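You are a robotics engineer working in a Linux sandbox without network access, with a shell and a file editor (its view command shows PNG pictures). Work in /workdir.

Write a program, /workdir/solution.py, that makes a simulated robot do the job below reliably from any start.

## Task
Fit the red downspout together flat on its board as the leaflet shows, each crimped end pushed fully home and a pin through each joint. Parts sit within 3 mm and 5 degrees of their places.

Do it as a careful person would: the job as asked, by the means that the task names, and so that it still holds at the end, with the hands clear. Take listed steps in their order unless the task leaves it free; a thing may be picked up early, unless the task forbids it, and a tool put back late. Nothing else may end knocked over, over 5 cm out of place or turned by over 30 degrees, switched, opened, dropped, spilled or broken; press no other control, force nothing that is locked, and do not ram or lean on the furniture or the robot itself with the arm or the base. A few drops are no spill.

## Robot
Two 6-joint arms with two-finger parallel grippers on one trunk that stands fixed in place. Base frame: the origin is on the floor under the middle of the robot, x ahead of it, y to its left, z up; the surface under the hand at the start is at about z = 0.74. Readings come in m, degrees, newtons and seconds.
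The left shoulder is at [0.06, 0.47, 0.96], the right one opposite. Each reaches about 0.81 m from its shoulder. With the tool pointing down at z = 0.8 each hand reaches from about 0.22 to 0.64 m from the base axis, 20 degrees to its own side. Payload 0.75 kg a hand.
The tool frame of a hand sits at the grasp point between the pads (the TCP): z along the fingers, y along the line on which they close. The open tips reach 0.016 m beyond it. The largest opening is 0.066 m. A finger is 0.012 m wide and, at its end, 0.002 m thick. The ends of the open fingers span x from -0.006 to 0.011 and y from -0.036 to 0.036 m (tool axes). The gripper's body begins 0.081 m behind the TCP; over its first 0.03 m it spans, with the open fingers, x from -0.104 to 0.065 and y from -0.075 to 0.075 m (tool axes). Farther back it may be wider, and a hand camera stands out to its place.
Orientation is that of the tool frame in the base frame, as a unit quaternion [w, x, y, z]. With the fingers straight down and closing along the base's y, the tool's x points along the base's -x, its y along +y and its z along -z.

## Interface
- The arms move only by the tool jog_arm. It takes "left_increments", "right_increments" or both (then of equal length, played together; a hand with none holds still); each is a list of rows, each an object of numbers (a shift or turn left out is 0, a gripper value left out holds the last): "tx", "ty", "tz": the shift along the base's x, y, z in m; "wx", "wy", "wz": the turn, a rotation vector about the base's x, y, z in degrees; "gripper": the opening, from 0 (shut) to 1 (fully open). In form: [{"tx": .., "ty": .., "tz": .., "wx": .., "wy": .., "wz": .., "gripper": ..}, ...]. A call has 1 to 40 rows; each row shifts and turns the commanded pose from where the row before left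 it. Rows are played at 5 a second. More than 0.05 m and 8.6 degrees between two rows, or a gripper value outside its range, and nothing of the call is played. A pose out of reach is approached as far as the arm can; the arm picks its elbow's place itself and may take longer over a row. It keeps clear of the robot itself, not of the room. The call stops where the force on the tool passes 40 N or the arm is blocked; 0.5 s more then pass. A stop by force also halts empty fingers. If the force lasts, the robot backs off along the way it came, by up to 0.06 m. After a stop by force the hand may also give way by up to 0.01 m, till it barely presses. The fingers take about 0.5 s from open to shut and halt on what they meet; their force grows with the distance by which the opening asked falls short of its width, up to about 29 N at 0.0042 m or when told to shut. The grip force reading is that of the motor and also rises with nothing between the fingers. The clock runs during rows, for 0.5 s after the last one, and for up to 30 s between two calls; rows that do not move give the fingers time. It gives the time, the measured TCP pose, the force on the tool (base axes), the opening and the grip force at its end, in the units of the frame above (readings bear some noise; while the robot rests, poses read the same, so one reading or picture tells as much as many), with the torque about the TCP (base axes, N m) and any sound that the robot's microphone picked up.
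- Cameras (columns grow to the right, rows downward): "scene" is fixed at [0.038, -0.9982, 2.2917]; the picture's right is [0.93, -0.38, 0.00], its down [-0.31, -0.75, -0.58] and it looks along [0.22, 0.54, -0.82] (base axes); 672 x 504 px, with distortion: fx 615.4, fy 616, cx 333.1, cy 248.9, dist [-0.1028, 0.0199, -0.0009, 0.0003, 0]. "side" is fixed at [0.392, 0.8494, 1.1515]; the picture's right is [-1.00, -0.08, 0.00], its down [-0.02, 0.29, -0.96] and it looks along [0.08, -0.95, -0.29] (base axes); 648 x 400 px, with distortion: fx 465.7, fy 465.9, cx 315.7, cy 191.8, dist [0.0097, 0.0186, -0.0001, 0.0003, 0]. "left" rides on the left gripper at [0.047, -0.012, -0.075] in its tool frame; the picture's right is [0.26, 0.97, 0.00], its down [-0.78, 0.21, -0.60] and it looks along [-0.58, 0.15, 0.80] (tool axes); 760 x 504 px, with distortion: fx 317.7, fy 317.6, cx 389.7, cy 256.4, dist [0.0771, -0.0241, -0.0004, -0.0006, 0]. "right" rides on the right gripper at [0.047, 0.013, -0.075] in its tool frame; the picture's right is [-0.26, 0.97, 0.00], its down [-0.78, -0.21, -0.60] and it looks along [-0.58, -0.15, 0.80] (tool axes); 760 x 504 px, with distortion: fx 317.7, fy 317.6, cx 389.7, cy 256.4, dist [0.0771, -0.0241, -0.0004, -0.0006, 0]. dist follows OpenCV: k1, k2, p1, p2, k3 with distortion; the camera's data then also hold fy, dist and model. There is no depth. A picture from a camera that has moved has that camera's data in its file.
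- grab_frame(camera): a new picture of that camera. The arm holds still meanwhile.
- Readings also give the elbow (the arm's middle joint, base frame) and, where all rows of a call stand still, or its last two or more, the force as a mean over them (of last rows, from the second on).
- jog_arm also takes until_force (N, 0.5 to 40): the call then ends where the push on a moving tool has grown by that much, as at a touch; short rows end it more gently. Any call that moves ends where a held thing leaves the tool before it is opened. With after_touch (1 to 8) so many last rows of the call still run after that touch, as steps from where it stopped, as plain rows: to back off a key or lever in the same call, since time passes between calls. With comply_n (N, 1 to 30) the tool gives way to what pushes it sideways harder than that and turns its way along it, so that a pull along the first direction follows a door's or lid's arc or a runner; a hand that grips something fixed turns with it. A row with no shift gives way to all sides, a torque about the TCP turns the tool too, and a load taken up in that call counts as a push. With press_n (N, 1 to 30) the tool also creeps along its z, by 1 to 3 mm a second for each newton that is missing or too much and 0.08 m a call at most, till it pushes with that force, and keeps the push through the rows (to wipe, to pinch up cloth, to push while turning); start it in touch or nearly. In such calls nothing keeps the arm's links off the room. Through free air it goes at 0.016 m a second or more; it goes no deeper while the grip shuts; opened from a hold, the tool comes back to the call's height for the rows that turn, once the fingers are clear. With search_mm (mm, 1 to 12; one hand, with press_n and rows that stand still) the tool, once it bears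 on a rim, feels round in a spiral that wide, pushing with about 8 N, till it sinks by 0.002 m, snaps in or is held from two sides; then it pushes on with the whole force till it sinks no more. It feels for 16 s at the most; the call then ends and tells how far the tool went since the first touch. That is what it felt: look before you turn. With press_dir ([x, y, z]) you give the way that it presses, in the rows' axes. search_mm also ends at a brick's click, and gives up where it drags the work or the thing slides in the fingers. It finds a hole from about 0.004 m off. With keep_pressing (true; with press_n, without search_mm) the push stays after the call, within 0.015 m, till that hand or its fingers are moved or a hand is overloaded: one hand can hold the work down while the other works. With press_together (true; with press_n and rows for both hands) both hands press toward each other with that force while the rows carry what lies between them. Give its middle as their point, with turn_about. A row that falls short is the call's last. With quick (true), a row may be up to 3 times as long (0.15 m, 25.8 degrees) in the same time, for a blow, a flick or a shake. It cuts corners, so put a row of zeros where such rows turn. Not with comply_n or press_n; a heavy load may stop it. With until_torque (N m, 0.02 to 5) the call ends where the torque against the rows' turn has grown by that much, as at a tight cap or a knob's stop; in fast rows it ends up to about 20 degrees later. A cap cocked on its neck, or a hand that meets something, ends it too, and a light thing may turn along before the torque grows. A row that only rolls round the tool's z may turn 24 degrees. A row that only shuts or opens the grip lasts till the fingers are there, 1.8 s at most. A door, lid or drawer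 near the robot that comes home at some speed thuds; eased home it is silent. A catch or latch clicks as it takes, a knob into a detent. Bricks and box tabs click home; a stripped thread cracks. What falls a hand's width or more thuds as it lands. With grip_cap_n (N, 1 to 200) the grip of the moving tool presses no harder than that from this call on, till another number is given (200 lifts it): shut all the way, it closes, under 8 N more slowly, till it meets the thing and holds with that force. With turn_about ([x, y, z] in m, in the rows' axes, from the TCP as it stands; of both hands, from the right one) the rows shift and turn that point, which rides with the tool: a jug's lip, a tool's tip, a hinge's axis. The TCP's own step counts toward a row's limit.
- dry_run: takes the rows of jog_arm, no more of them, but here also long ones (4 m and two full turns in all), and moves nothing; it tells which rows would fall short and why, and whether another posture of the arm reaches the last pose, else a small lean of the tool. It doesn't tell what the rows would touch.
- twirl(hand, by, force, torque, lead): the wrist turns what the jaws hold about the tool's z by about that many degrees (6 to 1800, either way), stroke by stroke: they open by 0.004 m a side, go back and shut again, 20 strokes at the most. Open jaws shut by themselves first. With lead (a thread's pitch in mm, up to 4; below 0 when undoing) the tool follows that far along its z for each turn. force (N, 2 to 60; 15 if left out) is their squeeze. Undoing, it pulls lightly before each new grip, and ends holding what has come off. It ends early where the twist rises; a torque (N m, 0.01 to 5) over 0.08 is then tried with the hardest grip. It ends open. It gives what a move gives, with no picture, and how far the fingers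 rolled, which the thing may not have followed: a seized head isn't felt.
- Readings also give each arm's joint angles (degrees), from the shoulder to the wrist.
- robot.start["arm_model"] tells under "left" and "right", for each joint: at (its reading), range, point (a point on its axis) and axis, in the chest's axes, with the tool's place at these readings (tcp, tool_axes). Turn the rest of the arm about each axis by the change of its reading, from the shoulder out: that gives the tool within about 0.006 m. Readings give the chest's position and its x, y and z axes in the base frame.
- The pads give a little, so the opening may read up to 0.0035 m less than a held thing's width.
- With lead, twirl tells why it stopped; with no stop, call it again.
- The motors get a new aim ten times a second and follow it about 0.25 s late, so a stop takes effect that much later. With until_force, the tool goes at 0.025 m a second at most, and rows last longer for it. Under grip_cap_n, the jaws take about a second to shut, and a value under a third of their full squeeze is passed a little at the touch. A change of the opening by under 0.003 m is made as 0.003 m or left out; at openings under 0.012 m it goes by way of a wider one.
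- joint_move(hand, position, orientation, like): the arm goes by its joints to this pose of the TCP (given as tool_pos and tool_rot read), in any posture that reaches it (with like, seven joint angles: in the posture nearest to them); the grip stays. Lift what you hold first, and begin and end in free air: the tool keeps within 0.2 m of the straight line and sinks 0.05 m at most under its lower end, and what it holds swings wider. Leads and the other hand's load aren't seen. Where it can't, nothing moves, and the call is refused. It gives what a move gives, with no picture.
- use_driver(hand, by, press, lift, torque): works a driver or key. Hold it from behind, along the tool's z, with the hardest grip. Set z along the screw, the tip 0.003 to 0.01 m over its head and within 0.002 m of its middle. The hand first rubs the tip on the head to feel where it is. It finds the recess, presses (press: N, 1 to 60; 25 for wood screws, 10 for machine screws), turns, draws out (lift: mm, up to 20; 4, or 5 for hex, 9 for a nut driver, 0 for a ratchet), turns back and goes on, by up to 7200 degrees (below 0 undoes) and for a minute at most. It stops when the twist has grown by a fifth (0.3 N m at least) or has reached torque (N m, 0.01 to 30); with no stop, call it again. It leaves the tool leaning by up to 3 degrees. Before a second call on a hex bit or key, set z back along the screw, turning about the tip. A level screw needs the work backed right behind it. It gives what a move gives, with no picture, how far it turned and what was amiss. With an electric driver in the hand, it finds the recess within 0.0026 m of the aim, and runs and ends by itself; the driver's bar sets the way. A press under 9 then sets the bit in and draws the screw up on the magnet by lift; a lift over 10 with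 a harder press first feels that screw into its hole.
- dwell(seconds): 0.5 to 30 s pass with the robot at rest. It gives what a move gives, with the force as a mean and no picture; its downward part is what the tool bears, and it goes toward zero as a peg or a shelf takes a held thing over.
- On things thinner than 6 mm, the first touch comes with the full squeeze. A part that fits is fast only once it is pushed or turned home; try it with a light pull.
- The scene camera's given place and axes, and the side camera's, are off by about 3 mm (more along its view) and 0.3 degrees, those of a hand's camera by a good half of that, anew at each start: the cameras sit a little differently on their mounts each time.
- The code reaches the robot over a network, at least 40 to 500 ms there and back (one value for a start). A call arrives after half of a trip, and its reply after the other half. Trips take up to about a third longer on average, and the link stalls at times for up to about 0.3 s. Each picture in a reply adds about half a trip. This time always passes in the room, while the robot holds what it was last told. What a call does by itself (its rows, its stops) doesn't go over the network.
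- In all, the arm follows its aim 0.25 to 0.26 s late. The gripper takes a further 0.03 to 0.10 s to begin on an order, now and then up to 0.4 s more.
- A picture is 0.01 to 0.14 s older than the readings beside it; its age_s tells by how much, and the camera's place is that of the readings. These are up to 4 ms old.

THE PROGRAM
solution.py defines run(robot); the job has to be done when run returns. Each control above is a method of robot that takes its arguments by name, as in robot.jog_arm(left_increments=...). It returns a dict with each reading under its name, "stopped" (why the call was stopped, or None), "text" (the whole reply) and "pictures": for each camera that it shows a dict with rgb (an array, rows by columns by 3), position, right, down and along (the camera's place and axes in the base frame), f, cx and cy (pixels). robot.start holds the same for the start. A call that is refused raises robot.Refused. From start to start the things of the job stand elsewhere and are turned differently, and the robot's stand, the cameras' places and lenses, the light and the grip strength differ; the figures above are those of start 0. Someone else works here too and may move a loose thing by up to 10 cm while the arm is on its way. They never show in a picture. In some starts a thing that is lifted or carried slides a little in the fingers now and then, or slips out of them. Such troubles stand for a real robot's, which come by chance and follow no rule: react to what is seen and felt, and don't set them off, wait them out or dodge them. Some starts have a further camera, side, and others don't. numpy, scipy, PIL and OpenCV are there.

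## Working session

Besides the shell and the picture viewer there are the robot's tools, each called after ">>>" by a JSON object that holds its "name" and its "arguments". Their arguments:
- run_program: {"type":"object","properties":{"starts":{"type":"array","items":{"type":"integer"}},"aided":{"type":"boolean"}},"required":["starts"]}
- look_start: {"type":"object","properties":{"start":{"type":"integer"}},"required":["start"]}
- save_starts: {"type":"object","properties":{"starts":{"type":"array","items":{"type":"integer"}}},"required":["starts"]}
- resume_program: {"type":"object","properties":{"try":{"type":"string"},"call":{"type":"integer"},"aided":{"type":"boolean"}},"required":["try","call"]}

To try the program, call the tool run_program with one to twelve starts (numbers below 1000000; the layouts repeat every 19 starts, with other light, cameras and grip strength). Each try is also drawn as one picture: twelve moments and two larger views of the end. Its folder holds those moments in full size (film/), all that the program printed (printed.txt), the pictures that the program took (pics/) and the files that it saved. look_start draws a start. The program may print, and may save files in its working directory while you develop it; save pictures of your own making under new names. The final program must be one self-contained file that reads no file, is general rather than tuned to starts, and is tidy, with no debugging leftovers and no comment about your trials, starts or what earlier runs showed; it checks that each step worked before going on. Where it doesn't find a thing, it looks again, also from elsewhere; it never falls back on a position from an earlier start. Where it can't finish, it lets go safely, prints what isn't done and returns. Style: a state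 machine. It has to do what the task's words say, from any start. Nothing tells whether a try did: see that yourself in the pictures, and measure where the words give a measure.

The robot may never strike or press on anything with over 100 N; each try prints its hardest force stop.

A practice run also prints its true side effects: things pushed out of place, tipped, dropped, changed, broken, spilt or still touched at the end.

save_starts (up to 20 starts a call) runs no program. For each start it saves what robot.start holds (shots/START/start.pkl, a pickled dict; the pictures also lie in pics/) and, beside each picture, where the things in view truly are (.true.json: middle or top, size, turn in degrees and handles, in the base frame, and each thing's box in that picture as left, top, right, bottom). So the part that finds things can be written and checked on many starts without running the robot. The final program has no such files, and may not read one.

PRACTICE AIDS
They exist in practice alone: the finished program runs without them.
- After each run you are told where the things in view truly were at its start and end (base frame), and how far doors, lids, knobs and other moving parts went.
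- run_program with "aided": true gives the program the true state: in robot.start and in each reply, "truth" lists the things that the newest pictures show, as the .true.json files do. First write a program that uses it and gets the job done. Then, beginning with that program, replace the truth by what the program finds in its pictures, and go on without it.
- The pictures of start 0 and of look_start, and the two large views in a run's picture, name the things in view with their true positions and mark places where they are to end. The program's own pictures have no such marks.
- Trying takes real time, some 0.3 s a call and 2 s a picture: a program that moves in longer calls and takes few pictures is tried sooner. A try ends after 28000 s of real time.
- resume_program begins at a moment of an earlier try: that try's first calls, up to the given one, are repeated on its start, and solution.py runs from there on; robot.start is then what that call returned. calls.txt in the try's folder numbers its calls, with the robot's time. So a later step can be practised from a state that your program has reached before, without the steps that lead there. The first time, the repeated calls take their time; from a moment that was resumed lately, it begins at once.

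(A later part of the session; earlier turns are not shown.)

```bash
cd /workdir; cat src/c_view.py src/d_hand.py src/e_kit.py
```

```text
# ---------------------------------------------------------------- pictures and calibration

BOARD_Z = 0.752                       # heights are counted so that the board's top lies here
AREA = np.array([[0.2, -0.64], [0.76, 0.64]])


def grid(area, step, z):
    x, y = np.meshgrid(np.arange(area[0][0], area[1][0], step), np.arange(area[0][1], area[1][1], step), indexing='ij')
    return np.stack([x, y, np.full_like(x, z)], -1)


def blur(image, sigma):
    return cv2.GaussianBlur(image, (0, 0), sigma)


def erode(mask, size):
    return cv2.erode(mask.astype(np.uint8), np.ones((size, size), np.uint8), borderValue=0) > 0


class View:
    """A picture from a hand's camera, with the camera's true pose."""

    def __init__(self, arm, picture):
        self.arm, self.rgb = arm, picture['rgb']
        self.lens = np.array([[picture['f'], 0, picture['cx']], [0, picture.get('fy', picture['f']), picture['cy']], [0, 0, 1]])
        self.dist = np.array(picture.get('dist', np.zeros(5)), float)
        axes = Rotation.from_matrix(np.array([picture[k] for k in ('right', 'down', 'along')]).T).as_matrix()
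        r = axes @ arm.mount[1].T
        self.q = arm.read_joints((picture['position'] - r @ arm.mount[0], r))
        self.place, self.axes = arm.camera_pose(self.q)
        smooth = np.log(blur(self.rgb.astype(np.float32), 1.0) + 2)
        self.redness, self.yellowness = smooth[..., 0] - smooth[..., 1], smooth[..., 1] - smooth[..., 2]
        tan = ((self.redness > 0.03) & (self.redness < np.minimum(0.42, self.yellowness + 0.05))
               & (self.yellowness > 0.18) & (smooth[..., 1] > np.log(45)))
        if tan.sum() > 8000:
            arm.tint = np.median(self.redness[tan]), np.median(self.yellowness[tan]), np.median(smooth[tan, 0])
        self.redness -= arm.tint[0]
        self.yellowness -= arm.tint[1]
        light = smooth[..., 0] - arm.tint[2]
        self.orange = (self.redness > 0.16) & (self.yellowness > 0.11) & (light > -1.3)
        light[self.fingers()] = -np.inf         # they mirror the colours round them
        self.wood = ((self.redness > -0.15) & (self.redness < np.minimum(0.2, self.yellowness + 0.14))
                     & (self.yellowness > -0.12) & (smooth[..., 1] > np.log(45)) & (light > -np.inf))
        self.red = (self.redness - self.yellowness > 0.35) & (self.redness > 0.1) & (light > -1.6)
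        self.open = ~self.red & (light > -0.6)
        self.glare = self.open & (blur(self.red.astype(np.float32), 4) > 0.3) & ~self.wood
        self.lit = (cv2.dilate(erode(self.red, 9).astype(np.uint8), np.ones((9, 9))) == 0) & (light > -1.2)      # thin red is a reflection
        self.ground = self.wood | self.open & (self.redness < -0.1)
        self.edge = None

    def project(self, points):
        """Pixels of points; those behind or far beside the camera land outside the picture."""
        c = (points - self.place) @ self.axes
        depth = np.maximum(c[..., 2], 1e-4)
        x, y = c[..., 0] / depth, c[..., 1] / depth
        r2 = np.minimum(x * x + y * y, 2.6)
        k1, k2, p1, p2, k3 = self.dist
        f = 1 + r2 * (k1 + r2 * (k2 + r2 * k3))
        u = x * f + 2 * p1 * x * y + p2 * (r2 + 2 * x * x)
        v = y * f + 2 * p2 * x * y + p1 * (r2 + 2 * y * y)
        return np.stack([self.lens[0, 0] * u + self.lens[0, 2], self.lens[1, 1] * v + self.lens[1, 2]], -1)

    def fingers(self):
        """The pixels that the hand's own fingers may cover."""
        mask, (p, r) = np.zeros(self.rgb.shape[:2], np.uint8), self.arm.true_pose(self.q)
        depth, across, outer = combinations(np.linspace(0, 1, 6), [-1, 1], [0, 1])
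        finger = np.c_[0.0025 + across * (0.008 + 0.017 * depth), self.arm.width / 2 - 0.0005 + outer * (0.004 + 0.026 * depth),
                       0.017 - 0.076 * depth]
        for side in (-1, 1):
            cv2.fillConvexPoly(mask, cv2.convexHull(self.project(p + finger * [1, side, 1] @ r.T).astype(np.int32)), 1)
        return mask > 0

    def sample(self, image, points, outside=0.0):
        uv = np.clip(self.project(points), -1e4, 1e4).astype(np.float32)
        flat = uv.reshape(-1, uv.shape[-2], 2)
        out = cv2.remap(np.asarray(image, np.float32), flat, None, cv2.INTER_LINEAR, borderValue=(outside,) * 4)
        return out.reshape(uv.shape[:-1] + image.shape[2:])

    def outline(self):
        """Rays along which red meets the board or the table: origins, runs for a unit of height, and a pixel's angle."""
        if self.edge is None:
            _, patches, sizes, _ = cv2.connectedComponentsWithStats(self.ground.astype(np.uint8))
            ground = self.ground & (sizes[patches, cv2.CC_STAT_AREA] > 3000)        # small patches show through a pipe, or are glints
            red = blur(self.red.astype(np.float32), 1.5)
            v, u = np.nonzero(self.red & ~erode(self.red, 3))
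            out = -np.stack([g[v, u] for g in np.gradient(red)[::-1]], 1)
            steep = np.linalg.norm(out, axis=1)
            out, uv = out / (steep[:, None] + 1e-9), np.c_[u, v].astype(float)

            def beside(image, by):
                return cv2.remap(np.asarray(image, np.float32), (uv + out * by).astype(np.float32)[None, :32000], None, cv2.INTER_LINEAR)[0]

            keep = np.flatnonzero((steep[:32000] > 0.15) & (beside(ground, 3) > 0.5) & (beside(ground, 5) > 0.5)) if len(uv) else []
            rays = cv2.undistortPoints(np.r_[[[0, 0]], (uv + 1.14 * out)[keep]][:, None], self.lens, self.dist)[1:, 0]
            rays = np.c_[rays, np.ones(len(rays))] @ self.axes.T
            rays = rays[rays[:, 2] < -0.3 * np.linalg.norm(rays, axis=1)]
            self.edge = self.place + 0 * rays, rays / rays[:, 2:], np.full(len(rays), 1 / self.lens[0, 0])
        return self.edge

    def grain(self):
        """Marks in the board's wood grain: places, descriptions, rays and how sharply each is fixed."""
        step = 0.001
        points = grid(AREA, step, BOARD_Z)
        footprint = ((points - self.place)**2).sum(-1) / (self.place[2] - BOARD_Z) / self.lens[0, 0]
        seen = ((self.sample(erode(self.wood, 5), points) > 0.99) & (footprint < 0.003)).astype(np.float32)
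        shade = self.sample(np.log(self.rgb.astype(np.float32).sum(2) + 3), points)

        def mean(image, sigma):
            return blur(image * seen, sigma) / (blur(seen, sigma) + 1e-6)

        band = mean(shade, 1) - mean(shade, 6)
        band = np.clip(band / np.sqrt(mean(band * band, 14) + 0.004**2), -2.5, 2.5) * seen
        image = (128 + 50 * band).astype(np.uint8)
        sift = cv2.SIFT_create(contrastThreshold=0.03, edgeThreshold=30)
        found = {k.pt: k for k in sift.detect(image, erode(seen, 9).astype(np.uint8)) if k.size < 20}
        marks = [cv2.KeyPoint(*k.pt, k.size, 0, k.response, k.octave) for k in found.values()]
        if len(marks) < 20:
            return None
        marks, looks = sift.compute(image, marks)
        cell = np.array([k.pt[::-1] for k in marks])
        places = np.c_[AREA[0] + (cell - 0.25) * step, np.full(len(cell), BOARD_Z)]
        gx, gy = np.gradient(blur(band, 1))
        i, j = cell.round().astype(int).T
        tensor = np.stack([blur(g, 3)[i, j] for g in (gx * gx, gx * gy, gx * gy, gy * gy)], -1).reshape(-1, 2, 2)
        tensor = tensor / np.trace(tensor, axis1=1, axis2=2)[:, None, None] + 0.04 * np.eye(2)
        spread = np.array([0.0002 + 0.00004 * k.size for k in marks]) + 0.1 * footprint[i, j]
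        return places, looks, (places - self.place) @ self.axes, tensor / spread[:, None, None]**2


def match_grain(views, reach):
    """Pairs of marks that show the same spot of the board: views, rays and weight of each."""
    grains = [(i, g) for i, g in enumerate(v.grain() for v in views) if g is not None]
    pairs = []
    for n, (i, a) in enumerate(grains):
        for j, b in grains[:n]:
            cost = (a[1]**2).sum(1)[:, None] + (b[1]**2).sum(1) - 2 * a[1] @ b[1].T
            gap = np.hypot(a[0][:, None, 0] - b[0][:, 0], a[0][:, None, 1] - b[0][:, 1])
            cost[gap > max(reach, 0.04)] = 1e9
            rows, best = np.arange(len(cost)), cost.argmin(1)
            two = np.partition(cost, 1, axis=1)
            good = (two[:, 0] < 0.6 * two[:, 1]) & (two[:, 0] < 9e4) & (cost.argmin(0)[best] == rows) & (gap[rows, best] < reach)
            if good.sum() >= 12:
                pairs.append((i, j, a[2][good], b[2][best[good]], (a[3][good] + b[3][best[good]]) / 4))
    return pairs


def board_hits(view, rays):
    """Where rays meet the board, and how that changes with a shift and turn of the camera."""
    r = rays @ view.axes.T
    d = r * ((BOARD_Z - view.place[2]) / r[:, 2])[:, None]
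    g = np.zeros((len(r), 2, 3))
    g[:, 0, 0] = g[:, 1, 1] = 1
    g[:, :, 2] = -r[:, :2] / r[:, 2:]
    return (view.place + d)[:, :2], np.concatenate([g, np.radians(np.cross(d[:, None], g))], 2)


def adjust(arms, views, pairs, scales):
    """Fits the arms' errors so that all views agree on the grain. Returns each view's agreeing marks."""
    size, count = len(ERROR_SPREAD), len(views)
    spread = np.r_[np.tile(ERROR_SPREAD, len(arms)), np.tile([0.0002] * 3 + [0.03] * 3, count)]
    x = np.r_[np.concatenate([a.errors for a in arms]), np.zeros(6 * count)]
    for scale in scales:
        chain = np.zeros((6 * count, len(x)))
        for i, view in enumerate(views):
            first, own = size * arms.index(view.arm), size * len(arms) + 6 * i
            p, r = view.arm.camera_pose(view.q)
            for k, nudge in enumerate(np.diag(ERROR_SPREAD * 0.01)):
                p2, r2 = view.arm.camera_pose(view.q, view.arm.errors + nudge)
                chain[6 * i:6 * i + 6, first + k] = np.r_[p2 - p, to_turn(r2 @ r.T)] / nudge[k]
            chain[6 * i:6 * i + 6, own:own + 6] = np.eye(6)
            view.place, view.axes = p + x[own:own + 3], to_matrix(x[own + 3:own + 6]) @ r
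        normal, pull, agree = np.zeros((6 * count, 6 * count)), np.zeros(6 * count), np.zeros((count, count))
        for i, j, rays_i, rays_j, weight in pairs:
            (a, da), (b, db) = board_hits(views[i], rays_i), board_hits(views[j], rays_j)
            miss = np.einsum('ni,nij,nj->n', a - b, weight, a - b)
            slope = np.concatenate([da, -db], 2)
            weighed = weight @ slope / ((1 + miss / scale**2)**2 * scale**2)[:, None, None]
            at = np.r_[6 * i:6 * i + 6, 6 * j:6 * j + 6]
            normal[np.ix_(at, at)] += np.einsum('nia,nib->ab', weighed, slope)
            pull[at] += np.einsum('nia,ni->a', weighed, b - a)
            agree[i, j] = agree[j, i] = (miss < 4).sum()
        information = chain.T @ normal @ chain + np.diag(spread**-2)
        x += np.linalg.solve(information, chain.T @ pull - x / spread**2)
        for k, arm in enumerate(arms):
            arm.errors = x[size * k:size * k + size].copy()
    return agree


def calibrate(arms, views):
    adjust(arms, views, match_grain(views, 0.12), np.geomspace(100, 2, 30))
    return adjust(arms, views, match_grain(views, 0.004), [4, 3] + [2] * 6)


# ---------------------------------------------------------------- moving the hands

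ROW_KEYS = ('tx', 'ty', 'tz', 'wx', 'wy', 'wz')
NO_PUSH = np.zeros(6)
LEAST_RUN_UP = np.array([0.65, 0.25, 0.35, 0.35, 0.35, 0.4])


class Trouble(Exception):
    """A step did not work out."""


class Hand(Arm):
    """An arm with its servo: the soft joints are led through their friction and the rest is learnt as a bias."""

    def __init__(self, side, robot):
        super().__init__(side)
        self.robot = robot
        self.note(robot.start)
        self.command = self.read_pose(self.q)
        self.goal, self.bias, self.way = self.q, np.zeros(6), np.zeros(6)
        self.opening = FULL_OPENING

    def note(self, reply):
        q = np.array(reply[self.side + '_joint angles'], float)[[0, 1, 3, 4, 5, 6]]
        q[[0, 3, 5]] *= -self.sign
        finer = self.read_joints((np.array(reply[self.side + '_tool_pos']), self.read_pose(q)[1]))
        self.q = finer if np.abs(finer - q).max() < 0.5 else q
        self.width = reply[self.side + '_width']

    @property
    def pose(self):
        return self.true_pose(self.q)

    def aim(self, q, push):
        """The command under which the arm comes to q; push is the share of each joint's friction to overcome."""
        load = 1.0 + 10.0 * norm((self.read_pose(np.r_[q[:4], 0, 0])[0] - self.shoulder)[:2])
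        friction = np.array([0.3, 0.09 * load, 0.5, 0.13, 0.1, 0.33])
        p, r = self.read_pose(q + friction * push - [0, 0.15 * load, 0.5, 0, 0, 0])
        return p + self.bias[:3], r @ to_matrix(self.bias[3:])

    def play(self, rows):
        for first in range(0, len(rows), 40):
            reply = self.robot.jog_arm(**{self.side + '_increments': rows[first:first + 40]})
            self.note(reply)
            if reply['stopped'] or 'is now the measured one' in reply['text']:
                self.goal, self.command = self.q, self.aim(self.q, NO_PUSH)
                raise Trouble(f'the {self.side} hand was stopped: {reply["stopped"]}')

    def follow(self, path, pushes=None):
        """Moves along a path of joint angles, one set a row; at its end the joints are left in the middle of their play."""
        if pushes is None:
            pushes = np.tanh(np.diff([self.goal, *path], axis=0) / 0.05)
        self.way = pushes[-1]
        aims = [self.aim(q, push) for q, push in zip(path, pushes)]
        rows = []
        for aim in aims + aims[-1:] * 2 + [self.aim(path[-1], NO_PUSH)]:
            shift, turn = aim[0] - self.command[0], to_turn(aim[1] @ self.command[1].T)
            count = 1 + int(max(norm(shift) / 0.049, norm(turn) / 8.5))
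            shift, turn = (shift / count).round(4), (turn / count).round(2)         # as finely as the robot takes them
            rows += [dict(zip(ROW_KEYS, map(float, np.r_[shift, turn])))] * count
            self.command = self.command[0] + shift * count, to_matrix(turn * count) @ self.command[1]
        self.goal = path[-1]
        self.play(rows)

    def line(self, poses, speed, steady=False):
        """Moves the tool along straight lines through true poses. If steady, all joints go on the way that they came."""
        stops, last = [], self.true_pose(self.goal)
        for pose in poses:
            far = max(norm(pose[0] - last[0]), norm(to_turn(pose[1] @ last[1].T)) * 0.002)
            count = 1 + int(far / speed * 5)
            stops += [blend(last, pose, (k + 1) / count) for k in range(count)]
            last = pose
        path = self.joints(tuple(map(np.array, zip(*stops))))
        if self.leeway(path).min() < -2:
            raise Trouble(f'the {self.side} hand cannot follow a straight line there')
        self.follow(path, [self.way] * len(path) if steady else None)

    def shift(self, by, speed):
        p, r = self.true_pose(self.goal)
        self.line([(p + by, r)], speed)

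    def swing(self, stops):
        """Moves through free air by the joints, from one set of angles to the next."""
        path = []
        for a, b in zip([self.goal, *stops], stops):
            far = max(norm(self.read_pose(b)[0] - self.read_pose(a)[0]) / 0.04, np.abs(b - a).max() / 7)
            ease = np.linspace(0, 1, 3 + int(far * 1.3))[1:]
            path += [a + (b - a) * t for t in ease - np.sin(2 * np.pi * ease) / 14]
        self.follow(path)
        self.learn(0.6)

    def miss(self):
        """By how much the tool misses its goal: a shift, and a turn in its own axes."""
        goal, now = self.read_pose(self.goal), self.read_pose(self.q)
        return np.r_[goal[0] - now[0], to_turn(now[1].T @ goal[1])]

    def learn(self, gain):
        self.bias += gain * self.miss()

    def run_up(self, start, pose, onward, within, tries=3):
        """Comes from start to a pose, each joint turning the way that it will go on to onward, so that its friction
        stays the same. Corrects the bias and comes again until the tool misses by less than within."""
        first, last, beyond = (self.joints(p) for p in (start, pose, onward))
        if self.leeway(np.array([first, last, beyond])).min() < -2:
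            raise Trouble(f'the {self.side} hand does not reach there')
        way = np.sign(beyond - last)
        first = last - way * np.maximum(way * (last - first), LEAST_RUN_UP)
        for gain in (0.8, 0.5, 0.4)[:tries]:
            back, forth = between(self.goal, first, 4)[[1, 2, 3, 3]], between(first, last, 6)[1:]
            self.follow([*back, *forth], [np.tanh((first - self.goal) / 0.1)] * len(back) + [way] * len(forth))
            if norm(self.miss()[:3]) < within:
                return
            self.learn(gain)

    def trim(self, point, target, within, tries=8):
        """Lowers the tool in short steps until its point is at a target. It is steered by the wrist, which has least friction."""
        for _ in range(tries):
            p, r = self.pose
            miss = target - p - r @ point
            if norm(miss[:2]) < within and miss[2] > -0.001:
                return
            p, r = self.true_pose(self.goal)
            wrist = p - r[:, 2] * WRIST_TO_TCP
            lever = p + r @ point - wrist
            aside = np.r_[miss[:2], -lever[:2] @ miss[:2] / lever[2]]
            turn = to_matrix(0.6 * np.degrees(np.cross(lever, aside) / (lever @ lever)))
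            drop = np.clip(miss[2] - 0.6 * aside[2], -0.0015, 0.0015)
            q = self.joints((wrist + turn @ (p - wrist) + UP * drop, turn @ r))
            self.follow([q], [np.tanh((q - self.goal) / 0.05) * [1, 1, 1, 0.5, 0.5, 0.5]])

    def relax(self):
        """Takes the strain out of the joints where the hand stands."""
        self.follow([self.q], [NO_PUSH])

    def grip(self, opening):
        self.opening = opening
        self.play([{'gripper': float(min(1.0, opening / FULL_OPENING))}, {}])

    def look(self):
        return View(self, self.robot.grab_frame(camera=self.side)['pictures'][self.side])

    def own_pose(self, x, y, z, yaw, lean, roll):
        """A pose given for the left hand, mirrored for the right one."""
        return np.array([x, y * self.sign, z]), attitude(yaw * self.sign, lean, roll * self.sign)


# ---------------------------------------------------------------- the kit
# What lies flat has a place: x, y and yaw. A part's place is that of its mouth, looking down the pipe.

BOARD_HALF = np.array([0.18, 0.45])
RACK_PLACE, RACK_HALF, RACK_HEIGHT = np.array([-0.1442, -0.0544, 0.0]), np.array([0.015, 0.106]), 0.018
HALF_WIDTH, HALF_HEIGHT, CORNER = 0.0285, 0.04, 0.012       # the pipes' section
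TOP_Z = BOARD_Z + 2 * HALF_HEIGHT
CRIMP, CRIMP_STEP, CRIMP_TAPER = 0.028, 0.0011, 0.0026
BEND_START, BEND_RADIUS, BEND_ANGLE = 0.035, 0.062, 75.0
BEND_END = BEND_START + np.radians(BEND_ANGLE) * BEND_RADIUS
HOLE_INSET, HOLE_RADIUS, HOLE_Z = 0.015, 0.00275, TOP_Z - 0.0015
PIN_RADIUS, PIN_BODY, PIN_SHANK, PIN_BUTTON = 0.0065, 0.022, 0.015, 0.005
PIN_Z = BOARD_Z + PIN_RADIUS


def to_world(place, points):
    """Points, or places, given relative to a place; heights are kept."""
    return np.asarray(points, float) @ rot_z(place[2]).T + [place[0], place[1], 0]


def to_local(place, points):
    return (np.asarray(points, float) - [place[0], place[1], 0]) @ rot_z(place[2])


def compose(a, b):
    return to_world(a, b) + [0, 0, a[2]]


def relative(a, b):
    """Place b as seen from place a."""
    return np.r_[to_local(a, b)[:2], wrap(b[2] - a[2])]


def invert(a):
    return relative(a, np.zeros(3))


def box_distance(a, b):
    """Signed distance to a corner, from the signed distances to its two faces."""
    return np.hypot(np.maximum(a, 0), np.maximum(b, 0)) + np.minimum(np.maximum(a, b), 0)


class Thing:
    """Something that lies on the board. A grasp is a pose of the tool relative to its place."""

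    def at(self, place):
        twin = copy.copy(self)
        twin.place = place
        return twin


class Part(Thing):
    """A pipe or an elbow: length runs from the mouth to the crimp's shoulder, bend is 1 to the left."""

    hover, skim = 0.06, 0.045           # how far over its grasp the open hand looks at it, and just clears it

    def __init__(self, name, length, bend=0):
        self.name, self.length, self.bend = name, length, bend
        self.place, self.pinned = None, False
        self.reach = (length + CRIMP) / 2 + HALF_WIDTH
        self.middle = np.r_[self.points([0], 0).mean(0)[:2], 0]
        self.hull = np.concatenate([self.points([-0.016, 0.016], BOARD_Z), self.points([-HALF_WIDTH, 0, HALF_WIDTH], BOARD_Z + CORNER)])

    def station(self, s):
        """Place of the middle line at s from the mouth."""
        if not self.bend or s < BEND_START:
            return np.array([s, 0.0, 0.0])
        a = min((s - BEND_START) / BEND_RADIUS, np.radians(BEND_ANGLE))
        arc = [BEND_START + BEND_RADIUS * np.sin(a), self.bend * BEND_RADIUS * (1 - np.cos(a)), self.bend * np.degrees(a)]
        return compose(arc, [max(0.0, s - BEND_END), 0, 0])

    def distance(self, points, place=None):
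        """Signed distance of points from the part's hull."""
        p = to_local(self.place if place is None else place, points)
        s, n = p[..., 0], p[..., 1]
        if self.bend:
            x, y = s - BEND_START, BEND_RADIUS - n * self.bend
            a = np.arctan2(x, y)
            a = np.clip(np.where(a < -2.5, np.pi, a), 0, np.radians(BEND_ANGLE))
            s = BEND_START + BEND_RADIUS * a + x * np.cos(a) - y * np.sin(a)
            n = BEND_RADIUS - x * np.sin(a) - y * np.cos(a)
        beyond = s - self.length
        slim = CORNER + CRIMP_STEP * np.clip(beyond / 0.002, 0, 1) + CRIMP_TAPER * np.clip(beyond / CRIMP, 0, 1)
        height = np.abs(p[..., 2] - BOARD_Z - HALF_HEIGHT)
        section = box_distance(np.abs(n) - HALF_WIDTH + slim, height - HALF_HEIGHT + slim) - CORNER
        return box_distance(section, np.maximum(-s, beyond - CRIMP))

    def points(self, offsets, z, step=0.012, inset=0.0):
        """Points in the part's own axes on lines along it."""
        end = self.length + CRIMP - inset
        stations = [self.station(s) for s in np.linspace(inset, end, 2 + int(end / step))]
        return np.concatenate([to_world(st, [[0, n, z] for n in offsets]) for st in stations])

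    def hole(self, place=None):
        return to_world(self.place if place is None else place, [HOLE_INSET, 0, HOLE_Z])

    def pin_distance(self, points):
        """Distance of points from a pin that stands in the hole."""
        off = points - self.hole()
        return box_distance(norm(off[..., :2]) - PIN_RADIUS, np.abs(off[..., 2] - 0.015) - 0.015)


class Pin(Thing):
    """A lying pin. Its place is the middle of its body, looking towards the tip."""

    name, pinned = 'pin', False
    hover, skim = 0.04, 0.015
    reach, middle = PIN_BODY / 2 + PIN_SHANK, np.zeros(3)
    hull = np.array([[x, y, BOARD_Z] for x in (-0.011, 0, 0.011) for y in (-PIN_RADIUS, PIN_RADIUS)]
                    + [[x, 0, PIN_Z] for x in (-0.016, 0.018, 0.026)])

    def __init__(self, place):
        self.place = place

    def distance(self, points, place=None):
        p = to_local(self.place if place is None else place, points)
        x, r = p[..., 0], np.hypot(p[..., 1], p[..., 2] - PIN_Z)
        metal = box_distance(np.maximum(-x - PIN_BUTTON, x - PIN_SHANK) - PIN_BODY / 2, r - 0.0025)
        return np.minimum(box_distance(np.abs(x) - PIN_BODY / 2, r - PIN_RADIUS), metal)


def make_kit():
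    """The parts in the way that water runs through them."""
    elbow = BEND_END + 0.0222
    return [Part('top elbow', elbow, 1), Part('short pipe', 0.07), Part('second elbow', elbow, -1),
            Part('long pipe', 0.17), Part('bottom elbow', elbow, -1), Part('medium pipe', 0.11)]
```

```bash
cd /workdir; cat src/f_find.py src/g_plan.py
```

```text
# ---------------------------------------------------------------- finding things

def sweep(evidence, step, stamp, reach, yaws):
    """Lays a stamp (a function of points and its place) on each cell at each yaw. Returns each cell's best score and yaw."""
    side = int(reach / step)
    points = grid([[-side * step] * 2, [(side + 0.5) * step] * 2], step, BOARD_Z + HALF_HEIGHT)
    best, turn = np.full(evidence.shape, -np.inf), np.zeros(evidence.shape)
    for yaw in yaws:
        score = cv2.filter2D(evidence.astype(np.float32), -1, stamp(points, np.array([0, 0, yaw])).astype(np.float32),
                             borderType=cv2.BORDER_CONSTANT)
        turn[score > best] = yaw
        best = np.maximum(best, score)
    return best, turn


def peaks(score, turn, points, least, apart, most):
    """The best scores of a sweep, and their places."""
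    found, score = [], score.copy()
    while len(found) < most and score.max() > least:
        cell = np.unravel_index(score.argmax(), score.shape)
        found.append((score[cell], np.r_[points[cell][:2], turn[cell]]))
        score[np.linalg.norm(points - points[cell], axis=-1) < apart] = -np.inf
    return found


def soft(inside, step):
    return np.clip(inside / step + 0.5, 0, 1)


def find_board(views):
    step = 0.004
    points = grid(AREA, step, BOARD_Z)
    wood = sum(v.sample(v.wood, points) for v in views)
    other = sum(v.sample(v.open & ~v.wood, points) for v in views)
    evidence = (wood - other) / (wood + other + 0.5)
    swept = sweep(evidence * step**2, step, lambda p, place: soft(on_board(place, p), step), 0.5, np.arange(-12, 12.1, 0.5))
    found = peaks(*swept, points, 1.5 * BOARD_HALF.prod(), 1, 1)
    return found[0][1] if found else None


def on_board(board, points):
    """How far points lie inside the board's edge."""
    return (BOARD_HALF - np.abs(to_local(board, points)[..., :2])).min(-1)


def grazing(part, place, origins, slopes):
    """How far rays pass by a part; slopes are their runs for a unit of height."""
    heights = np.linspace(BOARD_Z, TOP_Z, 21) + np.zeros((len(origins), 1))
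    for _ in range(2):
        d = part.distance(origins[:, None] + (heights - origins[:, 2:])[..., None] * slopes[:, None], place)
        heights = np.take_along_axis(heights, d.argmin(1)[:, None], 1) + np.linspace(-0.003, 0.003, 7)
    return d.min(1)


def find_hole(view, part, place):
    """Where a view shows the hole at a part's mouth, and how sharply, or None."""
    step, middle = 0.0004, part.hole(place)
    sight = view.place - middle
    pixel = np.linalg.norm(sight) / view.lens[0, 0]
    if sight[2] < 0.5 * np.linalg.norm(sight) or pixel > 0.0012:
        return None
    points = to_world(place, grid([[-0.014, -0.008], [0.0141, 0.0081]], step, HOLE_Z) + [HOLE_INSET, 0, 0])
    if view.sample(view.red, points).mean() < 0.4 or view.sample(np.ones(view.red.shape), points).min() < 1:
        return None
    patch = view.sample(view.rgb, points)
    ribs = np.median(patch, axis=0)
    dark = 1 - patch[..., 0] / (ribs[..., 0] + 1)
    wood = (patch[..., 1] - patch[..., 2] - ribs[..., 1] + ribs[..., 2]) / (ribs[..., 0] + 1) * 3
    odd = np.clip(np.maximum(dark, wood) / 0.5, 0, 1)
    x, y = np.mgrid[-13:14, -13:14] * step
    radius = np.hypot(x, y)
    disc = radius < HOLE_RADIUS
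    ring = ((radius > HOLE_RADIUS + 0.001) & (radius < 0.0053)) * np.where(np.abs(x) < 0.002, 5, 1)     # a seam runs on sideways
    score = cv2.filter2D(odd, -1, disc / disc.sum() - ring / ring.sum(), borderType=cv2.BORDER_REPLICATE)[10:-10, 9:-9]
    if score.max() < 0.45:
        return None
    spot = points[10:-10, 9:-9].reshape(-1, 3)[score.argmax()]
    weight = np.clip(odd - 0.3, 0, 0.4) * (np.linalg.norm(points - spot, axis=-1) < HOLE_RADIUS + 0.0015)
    spread = 0.0002 + 0.3 * pixel * (sight @ sight) / sight[2]**2
    return np.tensordot(weight, points, 2) / weight.sum(), spread


def fit_part(part, place, views, others, reach):
    """Fits a part to the red outlines and to its hole, from a place that is off by up to reach.

    Returns the place, the count of outline rays that it explains less those that it blocks, and the holes seen."""
    origins, slopes, pixels = (np.concatenate(a) for a in zip(*(v.outline() for v in views)))
    middle = to_world(place, np.r_[part.station(part.length / 2)[:2], BOARD_Z + HALF_HEIGHT])
    passing = origins + (middle[2] - origins[:, 2:]) * slopes - middle
    keep = np.flatnonzero(np.linalg.norm(np.cross(passing, slopes), axis=1) < 0.14 * np.linalg.norm(slopes, axis=1))
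    keep = keep[grazing(part, place, origins[keep], slopes[keep]) < reach * 1.5 + 0.005]
    every = 1 + len(keep) // 500
    origins, slopes, pixels = origins[keep[::every]], slopes[keep[::every]], pixels[keep[::every]]
    own = np.ones(len(origins), bool)
    for other in others:
        own &= np.abs(grazing(other, other.place, origins, slopes)) > 0.002
    blurred = 0.0003 + 0.7 * pixels * np.linalg.norm(origins - middle, axis=1)
    nudges, holes, prior = np.diag([0.0004, 0.0004, 0.3]), [], place
    trust = (0.0016 / reach)**2
    for stage, scale in enumerate(np.r_[np.geomspace(reach, 0.001, 6), 0.0005, 0.0005, 0.0005]):
        miss = grazing(part, place, origins, slopes)
        slope = np.stack([grazing(part, place + n, origins, slopes) - miss for n in nudges], 1)
        spread = np.maximum(blurred, scale)
        weight = own * (1 + (miss / spread / 2)**2)**-2
        weight *= min(1.0, 15 / (weight.sum() + 1e-9)) / spread**2
        normal = (slope.T * weight) @ slope + (trust + 0.002) * np.eye(3)
        pull = trust * (prior - place) / nudges.diagonal() - (slope.T * weight) @ miss
        if stage == 6 and not part.pinned:
            holes = [h for h in (find_hole(v, part, place) for v in views) if h]
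            if holes:
                spots = np.array([spot for spot, _ in holes] + [part.hole(place)] * (len(holes) < 3))
                agreed = spots[np.linalg.norm(spots[:, None] - spots, axis=2).sum(1).argmin()]
                holes = [h for h in holes if np.linalg.norm(h[0] - agreed) < 0.0015]
        for spot, spread in holes:
            slope = np.stack([part.hole(place + n) - part.hole(place) for n in nudges], 1)
            normal, pull = normal + slope.T @ slope / spread**2, pull + slope.T @ (spot - part.hole(place)) / spread**2
        place = place + nudges @ np.linalg.solve(normal, pull)
    miss = grazing(part, place, origins, slopes) / blurred
    return place, every * (np.exp(-miss**2 / 3) @ own - 2 * (miss < -3).sum()), len(holes)


def best_fit(part, guesses, views, others):
    """The place that the views bear out best, from some guesses, and whether the part can be there."""
    fits = [fit_part(part, guess, views, others, 0.014) for guess in guesses]
    place = max(fits, key=lambda fit: (1 + fit[2]) * fit[1])[0]
    place, merit, _ = fit_part(part, place, views, others, 0.005)
    return place, merit > 80 and redness_on_top(part, place, views)[0] > 0.8


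def redness_on_top(part, place, views):
    """The share of a part's top that the views show red, and how many tops' worth of it they show."""
    points = to_world(place, part.points([-0.016, 0, 0.016], TOP_Z - 0.004, inset=0.005))[None]
    red = sum(v.sample(v.red, points).mean() for v in views)
    bare = sum(v.sample(v.open & ~v.glare, points).mean() for v in views)
    return red / (red + bare + 1e-9), red + bare


def occupancy(views, board, known):
    """A map of the board: 1 where a part stands that is none of the known ones, -1 where nothing does."""
    points = grid(AREA, 0.004, TOP_Z - 0.004)
    red = sum(v.sample(v.red, points) for v in views)
    free = sum(np.max([v.sample(v.open & ~v.glare, points)] + [v.sample(v.wood, points - UP * z) for z in (0.03, 0.06)], 0)
               for v in views)
    taken = np.where(on_board(board, points) > -0.02, (red - 1.5 * free) / (red + 1.5 * free + 1), -0.5)
    for part in known:
        taken[part.distance(points - UP * HALF_HEIGHT) < 0.003] = -0.5
    return points, taken


def search_parts(missing, views, board, known):
    """Looks for parts all over the board; all their shapes compete for each red patch. Sets the places found."""
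    points, taken = occupancy(views, board, known)
    rivals = []
    for part in {(p.length, p.bend): p for p in missing}.values():
        mouth = invert(part.station((part.length + CRIMP) / 2))

        def stamp(p, place):
            d = part.distance(p, compose(place, mouth))
            return ((d < 0) - 0.3 * ((d > 0.008) & (d < 0.016))) / (d < 0).sum()

        for _, middle in peaks(*sweep(taken, 0.004, stamp, 0.125, np.arange(0, 360, 6)), points, 0.2, 0.08, 7):
            for flip in (0,) if part.bend else (0, 180):
                place = fit_part(part, compose(middle + [0, 0, flip], mouth), views, known, 0.014)[0]
                place, merit, _ = fit_part(part, place, views, known, 0.005)
                if merit > 80 and redness_on_top(part, place, views)[0] > 0.7:
                    rivals.append((merit, part, place))
    placed = list(known)
    for _, shape, place in sorted(rivals, key=lambda r: -r[0]):
        core = to_world(place, shape.points([0], BOARD_Z + HALF_HEIGHT, inset=CRIMP + 0.005))
        alike = [p for p in missing if (p.length, p.bend) == (shape.length, shape.bend) and p not in placed]
        if alike and all(other.distance(core).min() > 0 for other in placed):
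            alike[0].place = place
            placed.append(alike[0])


def pin_stamp(points, place, sight):
    """What a lying pin adds to the board's yellowness, seen along a line: its body is orange, its shank and button are metal."""
    heights = np.linspace(-0.9, 0.9, 7) * PIN_RADIUS
    x, y, _ = np.moveaxis(to_local(place, points), -1, 0)
    dx, dy, _ = np.outer(heights / sight[2], sight @ rot_z(place[2])).T
    inside = -box_distance(np.abs(x[..., None] + dx) - PIN_BODY / 2, np.hypot(y[..., None] + dy, heights) - PIN_RADIUS)
    body, around, over = (soft(d, 0.001) for d in (inside.max(-1), inside.max(-1) + 0.0045, inside[..., 3:].max(-1)))
    line = soft(np.minimum(0.002 - np.abs(y), PIN_BODY / 2 + PIN_SHANK - 0.001 - np.abs(x)), 0.001)
    metal = line * soft(x + PIN_BODY / 2 + PIN_BUTTON, 0.001) * (1 - over)
    bare = line * (x < -PIN_BODY / 2 - PIN_BUTTON - 0.002) * (1 - around)
    return ((1.5 * body - 0.5 * around) * (1 - metal) - 3 * metal + 2 * bare) / body.sum()


def hidden(view, spot, parts):
    """Whether a part, or a pin that stands in it, is between a camera and a spot on the board."""
    line = spot + np.outer(np.linspace(0, TOP_Z + 0.03 - spot[2], 30), (view.place - spot) / (view.place - spot)[2])
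    return any(p.distance(line).min() < 0.002 or p.pinned and p.pin_distance(line).min() < 0.012 for p in parts)


def fit_pin(views, guess, reach, parts, trust=0.0):
    """The merit and place of the pin that the best of the views show within reach of a guess, or None.
    Trust is how much the guess's direction is favoured."""
    step, spot = 0.0007, np.r_[guess[:2], PIN_Z]
    patch = grid([spot[:2] - reach - 0.027, spot[:2] + reach + 0.027], step, PIN_Z)
    near, shown = norm(patch - spot) < reach, []
    for view in views:
        sight = view.place - spot
        weight = view.sample(view.lit, patch) * (sight[2] / (sight @ sight))**3
        if weight[near].any() and not hidden(view, spot, parts):
            shown.append((weight[near].mean(), sight, weight, np.clip(view.sample(view.yellowness, patch) / 0.3, -1, 1)))
    if not shown:
        return None
    shares, sights, weights, yellowness = map(np.array, zip(*sorted(shown, key=lambda s: -s[0])[:3]))
    evidence = (weights * yellowness).sum(0) / (weights.sum(0) + 0.02 * weights.max())

    def stamp(points, place):
        favour = 1 + trust * np.cos(np.radians(place[2] - guess[2]))
        return favour * np.average([pin_stamp(points, place, sight) for sight in sights], 0, shares)

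    score, turn = sweep(evidence, step, stamp, 0.026, np.arange(0, 360, 3))
    return next(iter(peaks(np.where(near, score, 0), turn, patch, 0.6 if trust else 0.74, 1, 1)), None)


def find_pins(views, board, parts):
    """Places of the lying pins that the views show, the surest first."""
    points = grid(AREA, 0.002, PIN_Z)
    orange = sum(v.sample(v.orange, points) for v in views)
    share = blur(orange / (orange + sum(v.sample(v.wood & ~v.orange, points) for v in views) + 0.2), 2)
    share[on_board(board, points) < 0] = 0
    found = filter(None, (fit_pin(views, spot, 0.009, parts) for _, spot in peaks(share, share * 0, points, 0.3, 0.018, 14)))
    places = []
    for _, place in sorted(found, key=lambda pin: -pin[0]):
        if all(norm(place[:2] - other[:2]) > 0.012 for other in places):
            places.append(place)
    return places


def astray(view, pin, parts):
    """Whether a view shows wood where much of a pin's body should lie."""
    body = to_world(pin.place, [[[x, y, PIN_Z] for x in (-0.008, 0, 0.008) for y in (-0.004, 0, 0.004)]])
    sight = view.place - body[0, 4]
    if norm(sight) > 0.33 or sight[2] < 0.6 * norm(sight) or hidden(view, body[0, 4], parts):
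        return False
    return view.sample(view.wood & ~view.orange, body).mean() > 0.4 and view.sample(view.lit, body).min() > 0.9


def at_odds(view, board, parts):
    """Whether a view shows red on the board where no part is known, or wood where one is."""
    points = grid(AREA, 0.008, BOARD_Z).reshape(-1, 3)
    points = points[(on_board(board, points) > 0) & (norm(points - view.place) < 2 * (view.place[2] - BOARD_Z))]
    points = points[view.sample(erode(view.red, 5), points[None])[0] > 0.99] if len(points) else points
    slopes = (points - view.place) / (BOARD_Z - view.place[2])
    stray = np.min([grazing(part, part.place, points, slopes) for part in parts], 0) > 0.01
    tops = [to_world(part.place, part.points([-0.012, 0, 0.012], TOP_Z - 0.004, inset=0.01))[None] for part in parts]
    wood = erode(view.wood & ~view.orange, 5)
    return stray.sum() > 12 or any(view.sample(wood, top).mean() > 0.2 for top in tops)


def slide_in_hand(view, body, axis):
    """How far a view shows a held pin shifted along its axis, or NaN. Its body and axis are given in the tool's axes."""
    p, r = view.arm.true_pose(view.q)
    s, shifts = np.arange(-0.025, 0.03, 0.0005), np.arange(-0.008, 0.0081, 0.0005)
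    orange = view.sample(view.orange, (p + (body + np.outer(s, axis)) @ r.T)[None])[0]
    off = np.abs(s - shifts[:, None] - 0.0006) - PIN_BODY / 2
    inner, metal = (off < 0) * 1.0, ((off > 0) & (off < 0.004)) * 1.0
    score = inner @ orange / inner.sum(1) - metal @ orange / metal.sum(1)
    return shifts[score > score.max() - 0.02].mean() if score.max() > 0.5 else np.nan


def pin_stands(view, part):
    """Whether a view shows a pin standing in a part's hole; None if that is out of sight."""
    sight = view.place - part.hole()
    points = grid([part.hole()[:2] - 0.014, part.hole()[:2] + 0.0141], 0.001, TOP_Z + 0.013)
    if sight[2] < 0.35 * norm(sight) or norm(sight) > 0.36 or view.sample(view.red | view.lit | view.orange, points).mean() < 0.65:
        return None
    near = norm(points[..., :2] - part.hole()[:2]) < 0.008
    return blur(view.sample(view.orange, points), 3)[near].max() > 0.3


def gap_in_view(view, mouth):
    """The width of the dark line that a view shows before a part's mouth; None if that is out of sight."""
    step, sight = 0.0003, view.place - to_world(mouth.place, [0, 0, TOP_Z])
    points = to_world(mouth.place, grid([[-0.011, -0.014], [0.0081, 0.0141]], step, TOP_Z - 0.0005))
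    if sight[2] < 0.55 * norm(sight) or norm(sight) > 0.3 or view.sample(view.red | view.lit, points[[0, -1]]).mean() < 0.95:
        return None
    patch = view.sample(view.rgb[..., 0], points)
    level = np.minimum(np.median(patch[:12], axis=0), np.median(patch[-12:], axis=0))
    dark = np.median(1 - patch / (level + 1), axis=1)
    return np.clip(dark[10:-10] - 0.04, 0, None).sum() * step / 0.55
# ---------------------------------------------------------------- what is where

ANCHOR = 3                                                  # the long pipe, on which the leaflet builds
STEPS = [(2, 3), (1, 2), (0, 1), (4, 3), (5, 4)]            # the leaflet's order: a part, and the one it is fitted to
PIN_ORDER = [4, 3, 2, 1, 5]                                 # parts whose mouths take a pin, the far ones first
LINE_UP = CRIMP + 0.012                                     # how far from home a part is set down before it is pushed in
ENTERED = CRIMP - 0.005                                     # under this gap a crimp is in its mouth


class World:
    """The board and the things on it."""

    def __init__(self, board, things):
        self.board, self.things = board, list(things)

    def without(self, *gone):
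        return World(self.board, [t for t in self.things if t not in gone])

    def plus(self, *more):
        return World(self.board, self.things + list(more))

    def clearance(self, points):
        """How far points stay from the things, from the rack and from the clutter round the board."""
        p = to_local(self.board, points)
        beside = (np.abs(p[..., :2] - RACK_PLACE[:2]) - RACK_HALF).max(-1)
        d = box_distance(beside, p[..., 2] - BOARD_Z - RACK_HEIGHT)
        inside = np.minimum(BOARD_HALF[0] - p[..., 0], BOARD_HALF[1] - np.abs(p[..., 1]))
        d = np.minimum(d, np.minimum(box_distance(inside + 0.03, p[..., 2] - BOARD_Z - 0.06), BOARD_HALF[0] + 0.1 - p[..., 0]))
        for thing in self.things:
            near = norm(points[..., :2] - to_world(thing.place, thing.middle)[:2]) < thing.reach + 0.07
            near &= points[..., 2] < TOP_Z + 0.1
            if near.any():
                d[near] = np.minimum(d[near], thing.distance(points[near]))
                if thing.pinned:
                    d[near] = np.minimum(d[near], thing.pin_distance(points[near]))
        return d

    def room(self, thing, places, lift=0.0):
        """How far a thing stays from all others at each of some places."""
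        places = np.atleast_2d(places)
        points = thing.hull @ rot_z(-places[:, 2]) + np.c_[places[:, :2], np.full(len(places), lift)][:, None]
        return self.clearance(points).min(1)

    def holds(self, thing, place):
        """How far a thing lies inside the board's edge."""
        return on_board(self.board, to_world(place, thing.hull)).min()


def home(parts, moving, fixed, gap=0.0, offset=0.0, place=None):
    """Where a part lies when it is fitted to its neighbour (at place, if given), or with a gap and an offset."""
    place = parts[fixed].place if place is None else place
    if moving < fixed:
        return compose(compose(place, [-gap, -offset, 0]), invert(parts[moving].station(parts[moving].length)))
    return compose(compose(place, parts[fixed].station(parts[fixed].length)), [gap, offset, 0])


def seam(parts, moving, fixed):
    """How the mouth of a joint stands to the shoulder of its crimp: gap, offset and kink."""
    crimp, mouth = parts[min(moving, fixed)], parts[max(moving, fixed)]
    return relative(compose(crimp.place, crimp.station(crimp.length)), mouth.place)


def assembly(parts, anchor):
    """The parts as they will lie round the long pipe at this place, and as they are lined up before."""
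    places, lined_up = {ANCHOR: anchor}, []
    for moving, fixed in STEPS:
        places[moving] = home(parts, moving, fixed, place=places[fixed])
        lined_up.append(parts[moving].at(home(parts, moving, fixed, LINE_UP, place=places[fixed])))
    return [part.at(places[i]) for i, part in enumerate(parts)], lined_up


# ---------------------------------------------------------------- grasps

PIN_PLAY = 0.015                        # by how much the fingers open wider than a pin
PIN_OPENING = 2 * PIN_RADIUS + PIN_PLAY
FINGERTIP = np.array([[-0.003, 0, 0.016], [0.009, 0, 0.016]])
CARRY_LIFTS = (0.028, 0.105)            # over pins and rack, and over pipes


def hand_shape(hand, pose, opening):
    """Spheres that hold the hand with a small margin, in some poses: centres, radii and the count of the fingers' spheres."""
    depth, across, outer, side = combinations([0, 0.15, 0.33, 0.55, 0.78, 1], [0, 0.5, 1], [0, 1], [-1, 1])
    low, high = FINGERTIP[0, 0] - 0.023 * depth, FINGERTIP[1, 0] + 0.017 * depth
    fingers = np.c_[low + (high - low) * across, side * outer * (0.003 + 0.022 * depth), 0.016 - 0.076 * depth, 0.003 + 0.001 * depth]
    body = [[0, y, -0.092, 0.033] for y in np.linspace(-0.052, 0.052, 5)] + [[0, 0, z, 0.043] for z in (-0.13, -0.165, -0.2)]
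    cameras = [[0.055, -0.013 * hand.sign, -0.085, 0.02], [-0.045, 0, -0.125, 0.03],
               [-0.08, -0.008, -0.113, 0.033], [-0.08, 0.008, -0.113, 0.033]]
    shape = np.r_[fingers, body, cameras, hand.load]
    spread = np.outer(np.r_[side, np.zeros(len(shape) - len(side))], [0, 0.5, 0])
    centres = shape[:, :3] + np.asarray(opening)[..., None, None] * spread
    return pose[0][..., None, :] + centres @ np.swapaxes(pose[1], -1, -2), shape[:, 3], len(fingers)


def hand_room(hand, pose, opening, world):
    """How far the hand stays from everything, in each of some poses; only the fingers may touch the board."""
    points, radii, fingers = hand_shape(hand, pose, opening)
    over_board = (points[..., fingers:, 2] - radii[fingers:]).min(-1) - BOARD_Z
    return np.minimum((world.clearance(points) - radii).min(-1), over_board)


def pose_cost(hand, poses, opening, world):
    """For rows of poses that the hand passes in turn: a cost that grows near limits and things, infinite if it cannot."""
    q = hand.joints(poses)
    leeway = np.where(np.abs(np.diff(q, axis=1)).max((1, 2), initial=0) < 40, hand.leeway(q).min(1), -1)
    room = np.full(len(q), -1.0)
    good = leeway > 0
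    opening = np.broadcast_to(opening, len(q))[good, None]
    room[good] = hand_room(hand, (poses[0][good], poses[1][good]), opening, world).min(1, initial=1)
    return np.where(room > 0, 1.5 * np.exp(-np.abs(leeway) / 3) + 2 * np.exp(-np.abs(room) / 0.005), np.inf)


def tool_poses(grasp, places, lifts):
    """The tool's poses for each of some grasps (rows) of a thing at some places and lifts (columns)."""
    places, lifts = np.broadcast_arrays(np.atleast_2d(places), np.reshape(lifts, (-1, 1)))
    turn = rot_z(places[:, 2])
    return apply(turn, grasp[0][:, None]) + np.c_[places[:, :2], lifts[:, 0]], turn @ grasp[1][:, None]


class Grasps:
    """The ways in which a hand can hold a thing, with their costs. A twist is by how much the fingers turn it as they shut."""

    def __init__(self, position, rotation, cost, lean, twist, width, opening):
        self.pose = position, rotation
        self.cost, self.lean, self.twist, self.width, self.opening = np.broadcast_arrays(cost, lean, twist, width, opening)

    def columns(self):
        return (*self.pose, self.cost, self.lean, self.twist, self.width, self.opening)

    def __getitem__(self, pick):
        return Grasps(*(column[pick] for column in self.columns()))

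    def __add__(self, more):
        return Grasps(*map(np.concatenate, zip(self.columns(), more.columns())))

    def taking(self):
        """The tool's poses before the fingers shut."""
        turn = rot_z(self.twist)
        return apply(turn, self.pose[0]), turn @ self.pose[1]


def part_grasps(hand, part):
    """Across the straight stretches, the tool leaning along the pipe."""
    stretch = [0.012, 0.022, BEND_END + 0.011] if part.bend else np.linspace(0.014, part.length - 0.014, int(part.length / 0.02))
    s, lean, roll, z = combinations(stretch, [0, -12, 12, -25, 25, -35, 35, -45, 45, -53, 53, -61, 61], [0, 180], [0.056, 0.063])
    stations = np.array([part.station(a) for a in s])
    pose = np.c_[stations[:, :2], BOARD_Z + z], attitude(stations[:, 2], lean, roll)
    cost = norm(stations[:, :2] - part.middle[:2]) * 12 + np.abs(lean) / 60 + (z - 0.056) * 60
    points, radii, fingers = hand_shape(hand, pose, 2 * HALF_WIDTH)
    d = part.distance(points, np.zeros(3))
    fits = (d[:, :fingers].min(1) > -0.0008) & ((d - radii)[:, fingers:].min(1) > 0)
    return Grasps(*pose, cost, lean, 0, 2 * HALF_WIDTH, FULL_OPENING)[fits]


def body_grasps(leans, rolls, tilts, twists, plays):
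    """Across a pin's body with a fingertip on the board, the tool leaning along the pin and tilted to its side."""
    lean, roll, tilt, twist, play = combinations(leans, rolls, tilts, twists, plays)
    r = rot(0, tilt) @ attitude(0, lean, roll)
    corners = FINGERTIP @ np.swapaxes(r, 1, 2)
    lowest = corners[np.arange(len(r)), corners[..., 2].argmin(1)]
    ahead = np.where(lean == 0, lowest[:, 0] - corners[..., 0].mean(1), -0.002 * np.sign(lean)) - 0.002 * (lean > 0)
    height = BOARD_Z + np.abs(np.sin(np.radians(tilt))) * 0.0095
    position = np.c_[ahead, (PIN_Z - height) * np.tan(np.radians(tilt)), height] - lowest
    cost = np.abs(lean) / 80 + np.abs(tilt) / 10 + np.abs(twist) / 16 + (PIN_PLAY - play) * 120
    width = 2 * PIN_RADIUS
    return Grasps(position, r, cost, lean, twist, width, width + play)[play > 0.006 + np.abs(twist) * 0.0002]


def end_grasps(leans, rolls, twists, plays):
    """From a pin's button to its tip, the tool leaning across the pin."""
    lean, roll, twist, play = combinations(leans, rolls, twists, plays)
    r = attitude(90, lean, roll)
    corners = FINGERTIP @ np.swapaxes(r, 1, 2)
    slant, middle = np.radians(lean), corners.mean(1)
    ahead = (PIN_RADIUS - middle[:, 2] + corners[..., 2].min(1)) * np.tan(slant)
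    position = np.c_[0 * lean + (PIN_SHANK - PIN_BUTTON) / 2, ahead - middle[:, 1], BOARD_Z - corners[..., 2].min(1)]
    length = PIN_BUTTON + PIN_BODY + PIN_SHANK
    cost = 0.9 + np.abs(lean) / 80 + np.abs(twist) / 10 + (PIN_PLAY - play) * 120
    return Grasps(position, r, cost, lean, twist, length, length + play)


PIN_LEANS = [0, -12, 12, -25, 25, -37, 37, -48, 48]
PIN_GRASPS = (body_grasps(PIN_LEANS, [0, 180], [0, -10, 10, -20, 20], [0, -14, 14, -28, 28], [PIN_PLAY, 0.009])
              + end_grasps(PIN_LEANS, [0, 180], [0, -8, 8], [PIN_PLAY, 0.009]))
DRIVING_GRASPS = body_grasps([35, 30, 42], [180], [0], [0, -10, 10], [PIN_PLAY])     # the tip stands out on the camera's side
DRIVING_GRASPS.cost = np.abs(DRIVING_GRASPS.lean - 35) / 15 + np.abs(DRIVING_GRASPS.twist) / 12


def grasps_of(hand, thing):
    return PIN_GRASPS if isinstance(thing, Pin) else part_grasps(hand, thing)


def reach_cost(hand, thing, place, grasps, world, taking=True):
    """What it costs to come down round a thing at a place with the open hand, for each grasp."""
    poses = tool_poses(grasps.taking() if taking else grasps.pose, place, np.array([0, 0.5, 1]) * thing.hover)
    return pose_cost(hand, poses, grasps.opening, world)
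```

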